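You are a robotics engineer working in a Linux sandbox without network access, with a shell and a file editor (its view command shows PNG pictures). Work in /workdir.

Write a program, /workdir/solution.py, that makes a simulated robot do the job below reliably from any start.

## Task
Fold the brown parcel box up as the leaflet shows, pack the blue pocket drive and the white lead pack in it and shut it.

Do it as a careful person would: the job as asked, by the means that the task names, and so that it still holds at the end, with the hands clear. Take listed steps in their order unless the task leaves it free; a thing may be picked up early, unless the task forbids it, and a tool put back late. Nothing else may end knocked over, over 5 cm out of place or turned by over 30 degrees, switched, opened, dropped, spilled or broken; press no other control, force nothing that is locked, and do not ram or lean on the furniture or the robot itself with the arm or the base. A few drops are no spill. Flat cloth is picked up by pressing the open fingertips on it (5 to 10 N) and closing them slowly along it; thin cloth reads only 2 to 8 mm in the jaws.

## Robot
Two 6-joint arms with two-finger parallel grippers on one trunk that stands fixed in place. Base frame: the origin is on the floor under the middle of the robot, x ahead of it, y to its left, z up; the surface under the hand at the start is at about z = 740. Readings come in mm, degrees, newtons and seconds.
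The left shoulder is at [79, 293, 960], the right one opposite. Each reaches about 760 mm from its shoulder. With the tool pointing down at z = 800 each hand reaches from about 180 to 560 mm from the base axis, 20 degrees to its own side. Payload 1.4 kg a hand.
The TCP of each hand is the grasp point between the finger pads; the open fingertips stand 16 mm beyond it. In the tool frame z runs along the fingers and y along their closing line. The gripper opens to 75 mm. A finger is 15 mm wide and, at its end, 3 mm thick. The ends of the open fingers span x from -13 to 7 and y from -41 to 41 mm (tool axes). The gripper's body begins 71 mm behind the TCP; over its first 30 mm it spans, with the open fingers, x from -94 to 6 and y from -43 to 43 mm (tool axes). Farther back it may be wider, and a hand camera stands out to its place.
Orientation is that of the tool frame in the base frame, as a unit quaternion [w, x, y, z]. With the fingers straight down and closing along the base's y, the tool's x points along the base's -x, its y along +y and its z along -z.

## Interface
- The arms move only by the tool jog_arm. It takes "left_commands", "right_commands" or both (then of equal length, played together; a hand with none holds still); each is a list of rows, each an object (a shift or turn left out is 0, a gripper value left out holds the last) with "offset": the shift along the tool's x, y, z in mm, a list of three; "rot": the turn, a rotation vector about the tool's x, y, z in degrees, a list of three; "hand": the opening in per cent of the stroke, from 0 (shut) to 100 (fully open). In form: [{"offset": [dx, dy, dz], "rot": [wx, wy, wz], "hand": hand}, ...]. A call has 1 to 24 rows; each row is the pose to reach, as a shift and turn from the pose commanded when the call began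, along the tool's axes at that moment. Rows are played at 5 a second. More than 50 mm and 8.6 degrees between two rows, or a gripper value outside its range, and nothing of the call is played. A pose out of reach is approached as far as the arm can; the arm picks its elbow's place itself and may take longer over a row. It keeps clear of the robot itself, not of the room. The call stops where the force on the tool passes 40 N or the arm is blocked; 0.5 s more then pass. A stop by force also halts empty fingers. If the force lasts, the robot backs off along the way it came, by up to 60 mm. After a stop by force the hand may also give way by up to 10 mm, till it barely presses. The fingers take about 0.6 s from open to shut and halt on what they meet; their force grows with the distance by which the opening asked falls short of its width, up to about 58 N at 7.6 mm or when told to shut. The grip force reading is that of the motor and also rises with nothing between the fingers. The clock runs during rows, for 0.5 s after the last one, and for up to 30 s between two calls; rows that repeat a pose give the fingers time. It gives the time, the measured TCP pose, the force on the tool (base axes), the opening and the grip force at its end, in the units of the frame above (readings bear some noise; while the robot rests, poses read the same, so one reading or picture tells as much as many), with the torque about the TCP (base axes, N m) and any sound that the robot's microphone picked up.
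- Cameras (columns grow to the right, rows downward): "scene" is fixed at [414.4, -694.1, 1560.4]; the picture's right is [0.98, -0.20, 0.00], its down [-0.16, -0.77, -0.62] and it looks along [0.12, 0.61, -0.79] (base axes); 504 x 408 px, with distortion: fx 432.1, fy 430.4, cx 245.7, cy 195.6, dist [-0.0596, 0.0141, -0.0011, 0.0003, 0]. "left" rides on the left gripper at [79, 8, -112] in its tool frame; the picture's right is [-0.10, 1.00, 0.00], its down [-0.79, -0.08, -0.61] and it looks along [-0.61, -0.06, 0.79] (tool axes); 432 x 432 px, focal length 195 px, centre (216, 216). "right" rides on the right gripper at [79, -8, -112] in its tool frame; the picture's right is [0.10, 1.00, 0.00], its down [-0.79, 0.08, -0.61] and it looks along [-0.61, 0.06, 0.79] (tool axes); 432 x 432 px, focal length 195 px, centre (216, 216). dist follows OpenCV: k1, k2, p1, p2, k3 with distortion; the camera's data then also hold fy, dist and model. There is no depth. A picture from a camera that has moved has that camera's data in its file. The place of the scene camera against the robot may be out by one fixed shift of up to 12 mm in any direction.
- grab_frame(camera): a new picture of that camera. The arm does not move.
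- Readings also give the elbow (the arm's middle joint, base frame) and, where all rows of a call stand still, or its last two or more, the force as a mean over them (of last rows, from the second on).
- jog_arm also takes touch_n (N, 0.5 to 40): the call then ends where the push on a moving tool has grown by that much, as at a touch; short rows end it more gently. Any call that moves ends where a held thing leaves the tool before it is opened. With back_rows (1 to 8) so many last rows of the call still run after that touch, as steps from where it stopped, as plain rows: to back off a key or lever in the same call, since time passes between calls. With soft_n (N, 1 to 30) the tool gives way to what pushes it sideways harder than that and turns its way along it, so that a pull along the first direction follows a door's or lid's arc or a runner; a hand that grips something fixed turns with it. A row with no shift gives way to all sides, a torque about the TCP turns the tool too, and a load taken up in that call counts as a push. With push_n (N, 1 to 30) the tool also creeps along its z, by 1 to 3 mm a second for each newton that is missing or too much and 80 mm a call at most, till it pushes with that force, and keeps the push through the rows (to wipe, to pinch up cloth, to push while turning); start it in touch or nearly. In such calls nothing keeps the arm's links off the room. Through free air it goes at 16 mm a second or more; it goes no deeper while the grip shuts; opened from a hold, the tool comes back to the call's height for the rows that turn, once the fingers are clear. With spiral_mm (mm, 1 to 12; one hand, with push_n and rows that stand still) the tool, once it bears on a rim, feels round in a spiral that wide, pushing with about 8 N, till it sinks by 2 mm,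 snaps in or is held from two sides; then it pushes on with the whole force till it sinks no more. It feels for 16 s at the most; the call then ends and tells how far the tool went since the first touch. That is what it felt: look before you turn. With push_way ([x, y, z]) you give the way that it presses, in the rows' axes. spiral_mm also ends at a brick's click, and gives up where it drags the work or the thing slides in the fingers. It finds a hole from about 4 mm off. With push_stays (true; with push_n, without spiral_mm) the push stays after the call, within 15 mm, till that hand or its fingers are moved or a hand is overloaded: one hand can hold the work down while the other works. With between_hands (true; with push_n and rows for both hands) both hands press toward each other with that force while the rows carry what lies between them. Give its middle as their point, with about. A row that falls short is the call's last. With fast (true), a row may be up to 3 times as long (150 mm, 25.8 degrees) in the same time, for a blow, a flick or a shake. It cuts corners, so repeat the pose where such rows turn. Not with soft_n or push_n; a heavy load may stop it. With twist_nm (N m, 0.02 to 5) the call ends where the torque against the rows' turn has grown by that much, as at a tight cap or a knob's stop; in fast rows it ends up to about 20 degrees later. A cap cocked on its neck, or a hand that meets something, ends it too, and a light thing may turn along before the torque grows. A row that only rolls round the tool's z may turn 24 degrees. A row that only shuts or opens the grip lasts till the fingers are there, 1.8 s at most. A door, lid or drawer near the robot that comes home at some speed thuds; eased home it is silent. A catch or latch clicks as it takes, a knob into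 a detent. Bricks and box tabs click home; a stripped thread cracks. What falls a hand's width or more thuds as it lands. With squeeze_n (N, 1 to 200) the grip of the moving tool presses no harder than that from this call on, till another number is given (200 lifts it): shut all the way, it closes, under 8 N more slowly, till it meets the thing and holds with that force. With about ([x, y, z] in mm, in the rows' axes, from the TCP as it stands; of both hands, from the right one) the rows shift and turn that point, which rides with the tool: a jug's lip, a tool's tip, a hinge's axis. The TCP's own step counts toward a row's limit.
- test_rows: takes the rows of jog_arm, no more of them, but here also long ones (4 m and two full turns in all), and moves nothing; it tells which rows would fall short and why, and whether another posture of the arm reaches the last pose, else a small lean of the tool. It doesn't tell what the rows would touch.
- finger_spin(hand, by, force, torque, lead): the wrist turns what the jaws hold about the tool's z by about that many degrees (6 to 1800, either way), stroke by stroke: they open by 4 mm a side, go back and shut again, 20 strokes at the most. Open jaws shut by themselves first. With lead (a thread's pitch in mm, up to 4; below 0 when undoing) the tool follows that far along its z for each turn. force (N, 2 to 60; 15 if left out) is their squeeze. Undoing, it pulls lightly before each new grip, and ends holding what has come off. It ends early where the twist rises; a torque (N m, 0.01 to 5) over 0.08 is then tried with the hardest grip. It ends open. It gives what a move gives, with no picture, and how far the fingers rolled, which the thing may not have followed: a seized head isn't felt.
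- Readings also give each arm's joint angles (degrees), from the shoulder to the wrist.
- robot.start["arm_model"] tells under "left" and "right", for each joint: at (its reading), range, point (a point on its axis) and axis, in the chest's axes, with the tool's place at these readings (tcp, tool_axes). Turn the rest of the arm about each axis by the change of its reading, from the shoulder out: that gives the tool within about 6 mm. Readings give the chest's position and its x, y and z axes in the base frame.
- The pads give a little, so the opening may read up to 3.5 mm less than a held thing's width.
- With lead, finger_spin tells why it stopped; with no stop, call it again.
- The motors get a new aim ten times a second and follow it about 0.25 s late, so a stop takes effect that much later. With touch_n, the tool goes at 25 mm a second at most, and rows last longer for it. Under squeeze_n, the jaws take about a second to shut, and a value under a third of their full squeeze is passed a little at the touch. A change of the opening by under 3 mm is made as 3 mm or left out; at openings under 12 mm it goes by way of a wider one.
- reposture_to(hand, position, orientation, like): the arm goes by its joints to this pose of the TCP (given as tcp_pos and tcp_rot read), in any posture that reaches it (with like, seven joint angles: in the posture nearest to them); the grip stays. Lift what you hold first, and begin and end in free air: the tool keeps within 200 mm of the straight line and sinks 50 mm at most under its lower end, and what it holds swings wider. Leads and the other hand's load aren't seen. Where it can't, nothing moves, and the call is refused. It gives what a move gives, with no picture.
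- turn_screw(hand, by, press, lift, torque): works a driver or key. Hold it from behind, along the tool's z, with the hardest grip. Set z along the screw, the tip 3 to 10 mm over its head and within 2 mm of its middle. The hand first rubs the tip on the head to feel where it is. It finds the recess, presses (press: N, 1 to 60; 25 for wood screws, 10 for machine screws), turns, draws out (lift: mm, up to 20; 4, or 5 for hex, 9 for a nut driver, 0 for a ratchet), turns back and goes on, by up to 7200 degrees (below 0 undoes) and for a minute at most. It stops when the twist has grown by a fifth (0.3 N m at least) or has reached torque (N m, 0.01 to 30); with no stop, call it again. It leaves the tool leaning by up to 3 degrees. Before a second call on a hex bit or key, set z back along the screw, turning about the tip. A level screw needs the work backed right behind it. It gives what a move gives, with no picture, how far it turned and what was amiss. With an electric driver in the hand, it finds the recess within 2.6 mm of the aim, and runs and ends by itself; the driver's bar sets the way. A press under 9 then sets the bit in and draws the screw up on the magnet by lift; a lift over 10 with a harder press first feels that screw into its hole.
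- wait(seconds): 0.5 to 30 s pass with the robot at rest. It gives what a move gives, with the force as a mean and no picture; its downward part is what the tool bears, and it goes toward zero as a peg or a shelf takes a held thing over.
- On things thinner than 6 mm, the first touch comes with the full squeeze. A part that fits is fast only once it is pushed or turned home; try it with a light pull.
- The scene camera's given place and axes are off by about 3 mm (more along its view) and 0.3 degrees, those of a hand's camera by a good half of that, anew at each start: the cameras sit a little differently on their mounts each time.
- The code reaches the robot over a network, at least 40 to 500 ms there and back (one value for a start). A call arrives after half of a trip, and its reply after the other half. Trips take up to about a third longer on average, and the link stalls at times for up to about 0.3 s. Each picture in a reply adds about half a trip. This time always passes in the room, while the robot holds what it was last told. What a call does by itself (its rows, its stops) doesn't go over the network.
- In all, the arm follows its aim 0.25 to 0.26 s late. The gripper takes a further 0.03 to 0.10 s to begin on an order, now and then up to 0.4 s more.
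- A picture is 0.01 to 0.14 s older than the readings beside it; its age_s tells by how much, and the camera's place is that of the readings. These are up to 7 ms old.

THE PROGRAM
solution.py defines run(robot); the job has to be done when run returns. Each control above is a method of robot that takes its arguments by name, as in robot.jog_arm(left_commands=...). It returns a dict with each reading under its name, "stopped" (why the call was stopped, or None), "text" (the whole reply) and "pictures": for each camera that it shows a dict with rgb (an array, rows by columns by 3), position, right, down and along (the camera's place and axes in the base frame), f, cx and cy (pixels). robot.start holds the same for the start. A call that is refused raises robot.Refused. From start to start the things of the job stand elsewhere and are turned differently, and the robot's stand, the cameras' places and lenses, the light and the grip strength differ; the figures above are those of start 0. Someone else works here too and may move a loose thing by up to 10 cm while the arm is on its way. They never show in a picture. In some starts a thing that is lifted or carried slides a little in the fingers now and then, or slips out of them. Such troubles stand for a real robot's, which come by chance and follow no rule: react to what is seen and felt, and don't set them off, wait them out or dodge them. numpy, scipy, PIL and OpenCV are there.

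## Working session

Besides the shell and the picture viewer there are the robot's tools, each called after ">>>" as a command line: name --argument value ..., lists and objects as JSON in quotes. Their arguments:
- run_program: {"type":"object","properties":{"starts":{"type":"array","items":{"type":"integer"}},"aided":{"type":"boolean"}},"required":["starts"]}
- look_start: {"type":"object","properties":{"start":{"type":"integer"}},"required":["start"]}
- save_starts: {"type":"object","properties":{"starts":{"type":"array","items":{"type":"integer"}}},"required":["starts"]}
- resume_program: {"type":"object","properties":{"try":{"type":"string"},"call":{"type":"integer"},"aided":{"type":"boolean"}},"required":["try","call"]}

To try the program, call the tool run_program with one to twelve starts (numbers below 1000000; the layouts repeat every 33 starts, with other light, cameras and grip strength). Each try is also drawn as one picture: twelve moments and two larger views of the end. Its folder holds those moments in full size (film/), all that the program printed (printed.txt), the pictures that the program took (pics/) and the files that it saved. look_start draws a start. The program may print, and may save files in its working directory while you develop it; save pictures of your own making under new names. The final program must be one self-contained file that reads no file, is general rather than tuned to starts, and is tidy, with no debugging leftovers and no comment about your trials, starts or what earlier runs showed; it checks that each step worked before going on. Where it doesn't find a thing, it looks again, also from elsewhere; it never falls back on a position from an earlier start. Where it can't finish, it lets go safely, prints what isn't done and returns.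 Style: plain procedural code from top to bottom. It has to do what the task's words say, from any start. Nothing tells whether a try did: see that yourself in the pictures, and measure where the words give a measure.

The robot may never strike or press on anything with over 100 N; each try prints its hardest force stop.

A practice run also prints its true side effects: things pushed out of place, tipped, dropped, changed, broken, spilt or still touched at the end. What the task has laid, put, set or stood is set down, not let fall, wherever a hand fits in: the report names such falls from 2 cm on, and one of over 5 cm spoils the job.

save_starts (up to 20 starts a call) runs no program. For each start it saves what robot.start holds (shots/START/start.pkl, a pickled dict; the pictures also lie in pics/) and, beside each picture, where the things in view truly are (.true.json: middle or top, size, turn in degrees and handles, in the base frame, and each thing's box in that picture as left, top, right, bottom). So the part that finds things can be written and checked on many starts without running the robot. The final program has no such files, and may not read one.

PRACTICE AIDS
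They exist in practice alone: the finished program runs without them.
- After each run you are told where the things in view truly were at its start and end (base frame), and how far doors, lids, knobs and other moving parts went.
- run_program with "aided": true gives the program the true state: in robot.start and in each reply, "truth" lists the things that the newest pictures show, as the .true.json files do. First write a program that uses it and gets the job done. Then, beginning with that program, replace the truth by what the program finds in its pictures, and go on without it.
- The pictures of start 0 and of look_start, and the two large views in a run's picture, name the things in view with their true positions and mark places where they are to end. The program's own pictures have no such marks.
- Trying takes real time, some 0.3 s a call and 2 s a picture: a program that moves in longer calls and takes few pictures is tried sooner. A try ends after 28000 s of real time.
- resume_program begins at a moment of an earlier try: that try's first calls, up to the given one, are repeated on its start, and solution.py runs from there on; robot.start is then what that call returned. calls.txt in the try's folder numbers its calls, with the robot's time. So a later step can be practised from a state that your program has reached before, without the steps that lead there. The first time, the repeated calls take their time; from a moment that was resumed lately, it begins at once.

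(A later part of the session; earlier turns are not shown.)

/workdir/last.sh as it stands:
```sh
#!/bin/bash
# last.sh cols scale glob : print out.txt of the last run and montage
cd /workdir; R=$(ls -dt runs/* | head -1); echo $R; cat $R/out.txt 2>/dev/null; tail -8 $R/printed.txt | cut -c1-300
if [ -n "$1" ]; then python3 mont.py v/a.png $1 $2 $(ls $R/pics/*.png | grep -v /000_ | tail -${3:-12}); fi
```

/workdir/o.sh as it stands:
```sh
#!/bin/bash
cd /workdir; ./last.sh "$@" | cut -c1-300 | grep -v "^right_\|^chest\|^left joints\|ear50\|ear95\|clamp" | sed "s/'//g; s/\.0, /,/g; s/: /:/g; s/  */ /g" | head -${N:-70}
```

```bash
cd /workdir && ./o.sh 4 1 7
```

```text
runs/027_start14
81 122 r tip [28.1 50.3 41.5] cmd [24.3 50.7 42.3] F [2.1 1. 1.9] gap 0.0 (405,-82,741,178,0) {side+:82.4, inner:1.4, fear+:1.8, side-:88,bear-:12.1}
 want [65.1 55. 34.5]
82 pushed r tip [41.1 62.3 8. ] cmd [41.2 63. 8.2] F [ 1.5 -0.1 0.6] gap 0.0 (405,-82,741,178,0) {side+:82,inner:1.4, fear+:1.8, side-:88,bear-:12.1}
 want [47.5 55. 12.1]
83 back r tip [102.6 56. 88.8] cmd [102.9 55.1 90.3] F [-0.6 0.6 -0.6] gap 0.0 (405,-82,741,178,0) {inner:1.4, side+:64.4, fear+:1.8, side-:88,bear-:12.1}
86 122 r tip [-50.3 57.7 29.2] cmd [-20.4 63.3 28.8] F [-7. -0.8 2.7] gap 0.0 (405,-82,741,178,0) {bear-:-5.5, side-:137.7, fear-:-6.3, inner:1.4, fear+:1.8, side+:64.4}
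 want [-65.1 55. 34.5]
87 pushed r tip [-41.9 58.4 14.8] cmd [-19.4 67. 5.9] F [-1.1 1.3 15.1] gap 0.0 (405,-82,741,178,0) {bear-:-68,side-:158.8, fear-:-68,inner:1.4, fear+:1.9, side+:64.4}
 want [-48.8 55. 15.9]
88 back r tip [-100.9 54.6 89.8] cmd [-102.5 55.1 90.3] F [-0.1 -0.3 -0.5] gap 0.0 (405,-82,741,178,0) {inner:1.4, bear-:-34,side-:90.7, fear+:1.9, fear-:-34,side+:64.4}
101 ear l tip [ 79.6 -44.6 27.2] cmd [ 81.6 -43.7 28. ] F [ 2.9 -3.8 0.3] gap 18.5 (408,-82,742,178,0) {fear+:160.8, bear+:1.4, side+:83.8, inner:1.3, side-:90.3, fear-:-33.9, bear-:-33.9}
 want [ 81.5 -43.8 28. ] 7.89774920232685
102 back l tip [ 61.4 -107.2 75.9] cmd [ 61. -106.4 78. ] F [-0.1 -0.6 -0.9] gap 48.6 (408,-82,742,178,0) {bear+:1.5, side+:83.8, fear+:83.6, inner:1.3, side-:90.3, bear-:-33.9, fear-:-33.9}
114 ear l tip [-81.1 -46.4 27.3] cmd [-81.4 -43.7 28. ] F [ 6. -3.5 1.7] gap 12.2 (409,-81,741,177,0) {fear-:172,bear-:-4,side-:85.7, inner:1.2, fear+:83.4, bear+:1.5, side+:82.2}
 want [-81.5 -43.8 28. ] 7.89774920232685
115 back l tip [ -60.5 -107.8 75.4] cmd [ -60.9 -106.4 78. ] F [ 0.9 0.4 -1.6] gap 48.4 (409,-81,741,178,0) {bear-:-3.9, side-:85.3, fear-:91,inner:1.2, fear+:83.4, bear+:1.5, side+:82.2}
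127 ear r tip [83. 53.9 25.2] cmd [81.7 43.9 27.9] F [ 0.9 4.8 -0.3] gap 15.7 (407,-82,742,176,0) {bear+:163.1, fear+:83.4, side+:84.3, inner:1.2, fear-:90.8, side-:85.2, bear-:-15.9}
 want [81.5 43.8 28. ] 7.89774920232685
128 back r tip [ 62.4 109.4 77.7] cmd [ 61.1 106.5 77.9] F [ 1.1 0.3 -0.5] gap 50.2 (406,-82,742,176,0) {fear+:83.4, side+:84.3, bear+:84.4, inner:1.2, fear-:90.8, side-:85.2, bear-:-16.0}
140 ear r tip [-78.4 45.3 27.9] cmd [-80.6 43.9 27.9] F [-4.8 -1.1 -1.6] gap 21.4 (408,-82,742,176,0) {bear-:161,fear-:90.8, side-:85.9, inner:1.2, bear+:84.4, fear+:83.4, side+:82.5}
 want [-80.7 43.8 28. ] 7.89774920232685
141 back r tip [-60.3 106.5 74.9] cmd [-59.9 106.5 78. ] F [ 0.3 -0.6 -1.2] gap 48.4 (408,-82,742,176,0) {fear-:90.7, side-:85.9, bear-:83.9, inner:1.2, fear+:83.3, bear+:84.4, side+:82.5}
149 hold r tip [ 4.7 49.9 -0.6] cmd [ 19. 72.7 -14.7] F [ 1.9 1. 24.3] gap 0.0 (409,-83,741,176,0) {bear+:84.3, bear-:83.8, side+:82.4, side-:85.8, fear+:83.3, fear-:85.5, inner:1.1}
151 down l tip [ 8. -193.9 -0.3] cmd [ 7.6 -195.5 -2.5] F [ 1.1 -0.2 4.8] gap 74.9 (409,-83,741,176,0) {inner:1.1, bear+:84.3, bear-:83.8, fear+:83.3, side+:82.4, side-:85.8, fear-:85.5}
152 edge l tip [ 6.5 -181.4 0.4] cmd [ 3.5 -164. -0.2] F [-6.2 -3.4 2.9] gap 75.1 (409,-83,741,176,0) {bear+:84.3, bear-:83.8, fear+:83.3, fear-:85.5, side+:82.4, side-:85.8}
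153 lifted l tip [ 6.5 -157.5 65.1] cmd [ 5.7 -143.8 68. ] F [-0.8 -3.5 -0.7] gap 75.1 (409,-83,741,176,0) {inner:9.2, top:10.4, bear+:84.3, bear-:83.8, front:30.6, fear+:83.3, fear-:85.5, side+:82.4, side-:85.8}
154 free l tip [ 7.6 -205.2 50.2] cmd [ 8. -205.2 53.1] F [-1.6 1.5 0. ] gap 75.1 (409,-83,741,176,0) {bear+:84.3, bear-:83.8, front:8.7, side+:82.4, side-:85.8, fear+:83.3, fear-:85.5}
157 t90 l tip [ 6.9 -115.2 78.5] cmd [ 6.7 -107.3 81.6] F [-3. -1.8 1.8] gap 0.0 (409,-83,741,176,0) {inner:7.1, top:13.2, bear+:84.3, bear-:83.8, front:59.4, fear+:83.4, side+:82.3, fear-:85.5, side-:85.8}
 want [ 8. -114.8 79.6] 0 [ 0. 3.1 -1.4]
158 t150 l tip [ 7.1 -52.9 70.1] cmd [ 6.4 -45.3 73.5] F [ 3.7 -6.5 2.5] gap 0.0 (409,-83,741,176,0) {inner:12.5, top:42.8, front:91.6, bear+:84.3, bear-:83.8, fear+:98.5, fear-:110.1, side+:81.1, side-:85.3}
 want [ 8. -52.4 72.6] 0 [ 0. 3.2 -2.3]
159 t190 l tip [ 8.8 -29.5 75.5] cmd [ 7.4 -45.6 44.8] F [ 1.1 -3.7 27. ] gap 53.8 (409,-83,741,176,0) {inner:1.3, top:54.4, front:91.7, bear+:84.3, bear-:83.8, fear+:99.9, fear-:111.7, side+:81.6, side-:85.2}
 want [ 8. -44.7 50.7] 55 [ 0. 2.1 -5.4]
160 t226 l tip [ 10.4 -39.4 55. ] cmd [ 7.9 -57.6 24.2] F [ 0.8 -6. 33.2] gap 44.5 (409,-83,741,176,0) {inner:-6.9, top:72.1, front:91.8, bear+:84.3, bear-:83.8, fear+:105.2, fear-:113.9, side+:83.5, side-:85.2}
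 want [ 8. -52.1 31. ] 32.1 [-0. -0. -5.2]
161 t270 l tip [ 9.5 -49.7 42.6] cmd [ 8.2 -73. 12.6] F [ 0.4 -0.2 38.3] gap 44.5 (409,-83,741,176,0) {inner:-6.3, top:85.6, front:91.1, bear+:84.3, bear-:83.8, fear+:108.3, fear-:108.7, side+:86.9, side-:86.8}
 want [ 8. -73.4 12.5] 9.7 [-0. -0. -0.]
 !! 646.7 row 1 (left hand):the force on the tool passed its limit at 43 N (the readings are from after the stop); the commanded pose is now the measured one]
Traceback (most recent call last):
 File "solution.py", line 569, in run
 try:_run(robot)
 ~~~~^^^^^^^
 File "solution.py", line 564, in run
 front_lift(L);front_roll(L);snap(scene);snap(left);snap(right)
 ~~~~~~~~~~^^^
 File "solution.py", line 548, in front_roll
 path(h,B,[(pts[-1][0],0,O)],hold=4,squeeze_n=50);rp(squeeze);print(S[last][text][-400:])
 ~~~~^^^^^^^^^^^^^^^^^^^^^^^^^^^^^^^^^^^^^^^^^^^^
 File "solution.py", line 453, in path
 return play({h:P+[P[-1]]*hold},{h:G+[G[-1]]*hold},**kw)
 File "solution.py", line 301, in play
 if (r[stopped] or out of reach in r[text]) and not S.get(lenient):raise Failed(short)
 ^^^^^^^^^^^^^^^^^^^^^
<run_path>.Failed:short
```

```bash
cd /workdir; ls p; wc -l p/*.py
```

```text
a_motion.py
b_model.py
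e1.py
e10.py
e2.py
e3.py
e4.py
e5.py
e6.py
e7.py
e8.py
e9.py
x_cal14.py
x_dev.py
x_end.py
x_front.py
x_prim.py
x_res.py
x_two.py
  155 p/a_motion.py
  114 p/b_model.py
   19 p/e1.py
   15 p/e10.py
   25 p/e2.py
   36 p/e3.py
   12 p/e4.py
   19 p/e5.py
   10 p/e6.py
    7 p/e7.py
   12 p/e8.py
    4 p/e9.py
   29 p/x_cal14.py
   65 p/x_dev.py
    6 p/x_end.py
   43 p/x_front.py
   64 p/x_prim.py
    1 p/x_res.py
   65 p/x_two.py
  701 total
```

```bash
cd /workdir; cat p/a_motion.py p/b_model.py
```

```text
import numpy as np
import cv2
from scipy.spatial.transform import Rotation
from scipy.optimize import least_squares

X, Y, Z = np.eye(3)
HANDS = ('left', 'right')
SIDE = {'left': 1.0, 'right': -1.0}
TABLE = 740.0
TIP = 16.0


class Failed(Exception):
    """A step that could not be done."""


def turn(axis, degrees):
    return cv2.Rodrigues(np.radians(degrees) * np.asarray(axis, float))[0]


def turn_vector(R):
    return np.degrees(Rotation.from_matrix(R).as_rotvec())


def frame(p=(0, 0, 0), R=np.eye(3)):
    T = np.eye(4)
    T[:3, :3], T[:3, 3] = R, p
    return T


def inv(T):
    return frame(-T[:3, :3].T @ T[:3, 3], T[:3, :3].T)


def at(T, points):
    return np.asarray(points, float) @ T[:3, :3].T + T[:3, 3]


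def cross(a, b):
    return np.array([a[1] * b[2] - a[2] * b[1], a[2] * b[0] - a[0] * b[2], a[0] * b[1] - a[1] * b[0]])


def unit(v):
    return np.asarray(v, float) / np.linalg.norm(v)


def blend(A, B, t):
    R = A[:3, :3] @ turn(turn_vector(A[:3, :3].T @ B[:3, :3]), t)
    return frame(A[:3, 3] + t * (B[:3, 3] - A[:3, 3]), R)


def apart(A, B):
    return np.linalg.norm(A[:3, 3] - B[:3, 3]), np.linalg.norm(turn_vector(A[:3, :3].T @ B[:3, :3]))


UPPER, FORE, WRIST, FORE_BEND = 264.0, 252.2, 74.0, 103.77
WRIST_IN_TOOL = np.array([-44.0, 0.0, -166.3])
LOW = np.array([-140.0, -88.0, 20.0, -88.0, -88.0, -118.0])
HIGH = np.array([140.0, 118.0, 175.0, 88.0, 88.0, 118.0])


def chain(hand, q):
    """Points and axes of the six joints, and the tool's pose."""
    swing = turn(Z, q[0])
    out, across = swing[:, 0], swing[:, 1]
    rise = np.radians([90 - q[1], FORE_BEND - q[1] - q[2], 90 - q[1] - q[2] - q[3]])
    links = np.outer(np.cos(rise), out) + np.outer(np.sin(rise), Z)
    base = np.array([60.0, 300.0 * SIDE[hand], 960.0])
    shoulder = base + 20 * out
    elbow = shoulder + UPPER * links[0]
    knuckle = elbow + FORE * links[1]
    wrist = knuckle + WRIST * links[2]
    B = np.column_stack([cross(across, links[2]), across, links[2]])
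    R = B @ turn(X, q[4]) @ turn(Z, q[5])
    points = np.array([base, shoulder, elbow, knuckle, wrist, wrist])
    axes = np.array([Z, across, across, across, B[:, 0], R[:, 2]])
    return points, axes, frame(wrist - R @ WRIST_IN_TOOL, R)


def joints_for(hand, T):
    """Joint angles of a tool pose and their least distance from a limit (below 0: out of reach)."""
    R = T[:3, :3]
    wrist = at(T, WRIST_IN_TOOL) - [60.0, 300.0 * SIDE[hand], 960.0]
    swing = np.arctan2(wrist[1], wrist[0])
    out = np.array([np.cos(swing), np.sin(swing), 0.0])
    across = np.array([-out[1], out[0], 0.0])
    lean = np.clip(R[:, 2] @ across, -0.9999, 0.9999)
    link = unit(R[:, 2] - lean * across)
    hinge = cross(across, link)
    knuckle = wrist - WRIST * link
    r, h = knuckle @ out - 20, knuckle[2]
    d = np.hypot(r, h)
    reach = min(d, UPPER + FORE - 0.01)
    up = np.degrees(np.arctan2(h, r) + np.arccos(np.clip((UPPER**2 + reach**2 - FORE**2) / (2 * UPPER * reach), -1, 1)))
    bend = np.degrees(np.arccos(np.clip((reach**2 - UPPER**2 - FORE**2) / (2 * UPPER * FORE), -1, 1)))
    pitch = (np.degrees(np.arctan2(link[2], link @ out)) + 270) % 360 - 270
    q1, q2 = 90 - up, bend + FORE_BEND - 90
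    q = np.array([np.degrees(swing), q1, q2, 90 - q1 - q2 - pitch, -np.degrees(np.arcsin(lean)),
                  np.degrees(np.arctan2(-R[:, 1] @ hinge, R[:, 0] @ hinge))])
    return q, min((q - LOW).min(), (HIGH - q).min()) - (d - reach)


def read_pose(reply, hand):
    w, x, y, z = reply[hand + '_tcp_rot']
    return frame(reply[hand + '_tcp_pos'], Rotation.from_quat([x, y, z, w]).as_matrix())


def read_joints(reply, hand):
    j, s = reply[hand + '_joint angles'], SIDE[hand]
    return np.array([-s * j[0], j[1], j[3], j[4], s * (90 - j[5]), -s * j[6]])


def tool_axes(pointing, back):
    """Tool axes from the way the fingers point and the rough way of the camera's side."""
    z = unit(pointing)
    x = unit(np.asarray(back, float) - z * (z @ back))
    return np.column_stack([x, cross(z, x), z])


# What is fitted for each arm: joint offsets, shift and tilt of its mount, turn and shift of its camera.
ARM_MEAN = np.array([0, 0.5, 0, 0, 0, 0] + [0, 0, -2] + [0, -1.0] + [0, 0, 0] + [0, 0, 0], float)
ARM_SPREAD = np.array([1.5, 1, 1, 3, 3, 3] + [10, 6, 4] + [0.3, 0.4] + [0.2] * 3 + [1.5] * 3, float)
SAG = np.array([0.03, 0.03, 0.06, 0.2, 0.38, 0.12])
GIVE = np.array([0.22, 0.19, 0.28, 4.4, 4.8, 4.6])
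PLAY = np.array([0.0, 0.0, 0.0, 0.1, 0.12, 0.2])


def joint_errors(hand, q, fit):
    """True minus read joint angles: offsets, and sag and play under the arm's weight."""
    points, axes, T = chain(hand, q)
    centres = np.array([points[0], (points[1] + points[2]) / 2, (points[2] + points[3]) / 2,
                        (points[3] + points[4]) / 2, at(T, (-44, 0, -150)), at(T, (-35, 0, -85))])
    weights = np.triu(np.tile([0.0, 14.7, 9.8, 4.9, 3.9, 6.9], (6, 1)))
    lever = (weights @ centres - weights.sum(1)[:, None] * points) / 1000
    torque = lever[:, 0] * axes[:, 1] - lever[:, 1] * axes[:, 0]
    return fit[:6] + SAG * torque + PLAY * np.tanh(torque / 0.05)


def mount(hand, fit):
    base = np.array([60.0, 300.0 * SIDE[hand], 960.0])
    return frame(base + fit[6:9], turn((*fit[9:11], 0), 1)) @ frame(-base)


def true_pose(hand, read, fit):
    q = joints_for(hand, read)[0]
    return mount(hand, fit) @ chain(hand, q + joint_errors(hand, q, fit))[2]


def command_for(hand, wanted, fit, push=(0, 0, 0)):
    """The pose to command for a true pose and a push at the fingertips, and its distance from the joints' limits."""
    q, margin = joints_for(hand, inv(mount(hand, fit)) @ wanted)
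    points, axes, T = chain(hand, q)
    torque = (np.cross(at(T, (-3, 0, TIP)) - points, push) * axes).sum(1) / 1000
    q = q - joint_errors(hand, q, fit) + GIVE * torque
    return chain(hand, q)[2], min((q - LOW).min(), (HIGH - q).min(), margin if q[2] < LOW[2] else 99)
# The blank in its own frame: x across, y from the front wall to the lid, z up from the card's mid-plane.
CARD = 3.0
HALF_X, HALF_Y, WALL, EAR_Y, LID_Y, FLAP_Y, WING_X = 84.0, 81.6, 49.0, 78.3, 130.6, 283.5, 79.4


def both_halves(half):
    return half + [(-x, y) for x, y in half[::-1]]


def list_panels():
    """name: (parent, point on the crease, crease axis, outline), parents first."""
    panels = {
        'base': (None, None, None, both_halves([(84, -81.6), (84, 81.6)])),
        'front': ('base', (0, -81.6), -X, both_halves([(84, -130.6), (84, -81.6)])),
        'top': ('front', (0, -130.6), -X, both_halves([(81, -137.3), (81, -130.6)])),
        'inner': ('top', (0, -137.3), -X, both_halves([(28.3, -184), (31.3, -187), (60.8, -187), (63.8, -184),
                                                       (78.1, -184), (81, -137.3)])),
        'back': ('base', (0, 81.6), X, both_halves([(84, 81.6), (84, 130.6)])),
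        'lid': ('back', (0, 130.6), X, both_halves([(79.4, 130.6), (79.4, 283.5)])),
        'flap': ('lid', (0, 283.5), X, both_halves([(75, 283.5), (62, 323.5)])),
    }
    for s, mark in ((1, '+'), (-1, '-')):
        shapes = {
            'side': ('base', (84, 0), -s * Y, [(84, -78.3), (133, -78.3), (133, 78.3), (84, 78.3)]),
            'fear': ('side' + mark, (0, -78.3), -X, [(87.4, -137.8), (120.5, -137.8), (131.1, -119.8),
                                                     (131.1, -78.3), (87.4, -78.3)]),
            'bear': ('side' + mark, (0, 78.3), X, [(87.4, 78.3), (131.1, 78.3), (131.1, 115.3), (120.8, 134.5),
                                                   (87.4, 134.5)]),
            'wing': ('lid', (79.4, 0), -s * Y, [(79.4, 137), (92, 141.6), (103.3, 152.7), (120, 179.5), (120, 261),
                                                (79.4, 277)]),
        }
        for name, (parent, point, axis, outline) in shapes.items():
            panels[name + mark] = (parent, (s * point[0], point[1]), axis, [(s * x, y) for x, y in outline[::s]])
    return panels


PANELS = list_panels()
SLOTS = [[(s * x, y) for x, y in [(28.4, -78.2), (28.4, -72.5), (63.6, -72.5), (63.6, -78.2)][::s]] for s in (1, -1)]


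def panel_frames(angles):
    """Each panel's frame in the box's frame, for crease angles in degrees (0 is flat)."""
    frames = {}
    for name, (parent, point, axis, _) in PANELS.items():
        if parent is None:
            frames[name] = frame((0, 0, CARD / 2))
        else:
            R, p = turn(axis, angles.get(name, 0.0)), np.array([*point, 0.0])
            frames[name] = frames[parent] @ frame(p - R @ p, R)
    return frames


def edge_samples(step):
    """Points along all cut edges and slots: panel number, point, outward normal."""
    owner, points, normals = [], [], []
    for k, (name, panel) in enumerate(PANELS.items()):
        for outline in [panel[3]] + (SLOTS if name == 'base' else []):
            corners = np.array([(x, y, 0.0) for x, y in outline])
            for a, b in zip(corners, np.roll(corners, -1, 0)):
                n = int(np.linalg.norm(b - a) / step + 0.3)
                for i in range(n):
                    owner.append(k)
                    points.append(a + (b - a) * (i + 0.5) / n)
                    normals.append(np.cross(unit(b - a), Z))
    return np.array(owner), np.array(points), np.array(normals)


def inside_outline(points, outline):
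    x, y = points[:, 0], points[:, 1]
    inside = np.zeros(len(points), bool)
    for (x0, y0), (x1, y1) in zip(outline, outline[1:] + outline[:1]):
        if y0 != y1:
            inside ^= ((y0 > y) != (y1 > y)) & (x < x0 + (y - y0) * (x1 - x0) / (y1 - y0))
    return inside


def first_hit(eye, points, frames):
    """How far along each ray from the eye (1 is at its point) the box is first met; inf where it is missed."""
    nearest = np.full(len(points), np.inf)
    for name, F in frames.items():
        back = inv(F)
        e, p = at(back, eye), at(back, points)
        slope = np.where(np.abs(p[:, 2] - e[2]) < 1e-9, 1e-9, p[:, 2] - e[2])
        for face in (-CARD / 2, CARD / 2):
            t = (face - e[2]) / slope
            hit = e + t[:, None] * (p - e)
            met = (t > 0) & inside_outline(hit, PANELS[name][3])
            if name == 'base':
                for slot in SLOTS:
                    met &= ~inside_outline(hit, slot)
            nearest = np.where(met, np.minimum(nearest, t), nearest)
    return nearest


def camera_pose(picture):
    u, _, vt = np.linalg.svd(np.column_stack([picture['right'], picture['down'], picture['along']]))
    return frame(picture['position'], u @ vt)


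def pixels(picture, points):
    """Pixel places of points given in the camera's frame."""
    depth = np.maximum(points[..., 2], 1.0)
    x, y = points[..., 0] / depth, points[..., 1] / depth
    if 'dist' in picture:
        k1, k2, p1, p2, k3 = picture['dist']
        r = np.minimum(x * x + y * y, 1.5)
        g = 1 + k1 * r + k2 * r**2 + k3 * r**3
        x, y = x * g + 2 * p1 * x * y + p2 * (r + 2 * x * x), y * g + p1 * (r + 2 * y * y) + 2 * p2 * x * y
    return np.stack([picture['f'] * x + picture['cx'], picture.get('fy', picture['f']) * y + picture['cy']], -1)


def sample(image, uv):
    uv = uv.astype(np.float32)
    return cv2.remap(image, uv[..., 0], uv[..., 1], cv2.INTER_LINEAR, borderMode=cv2.BORDER_CONSTANT)
```

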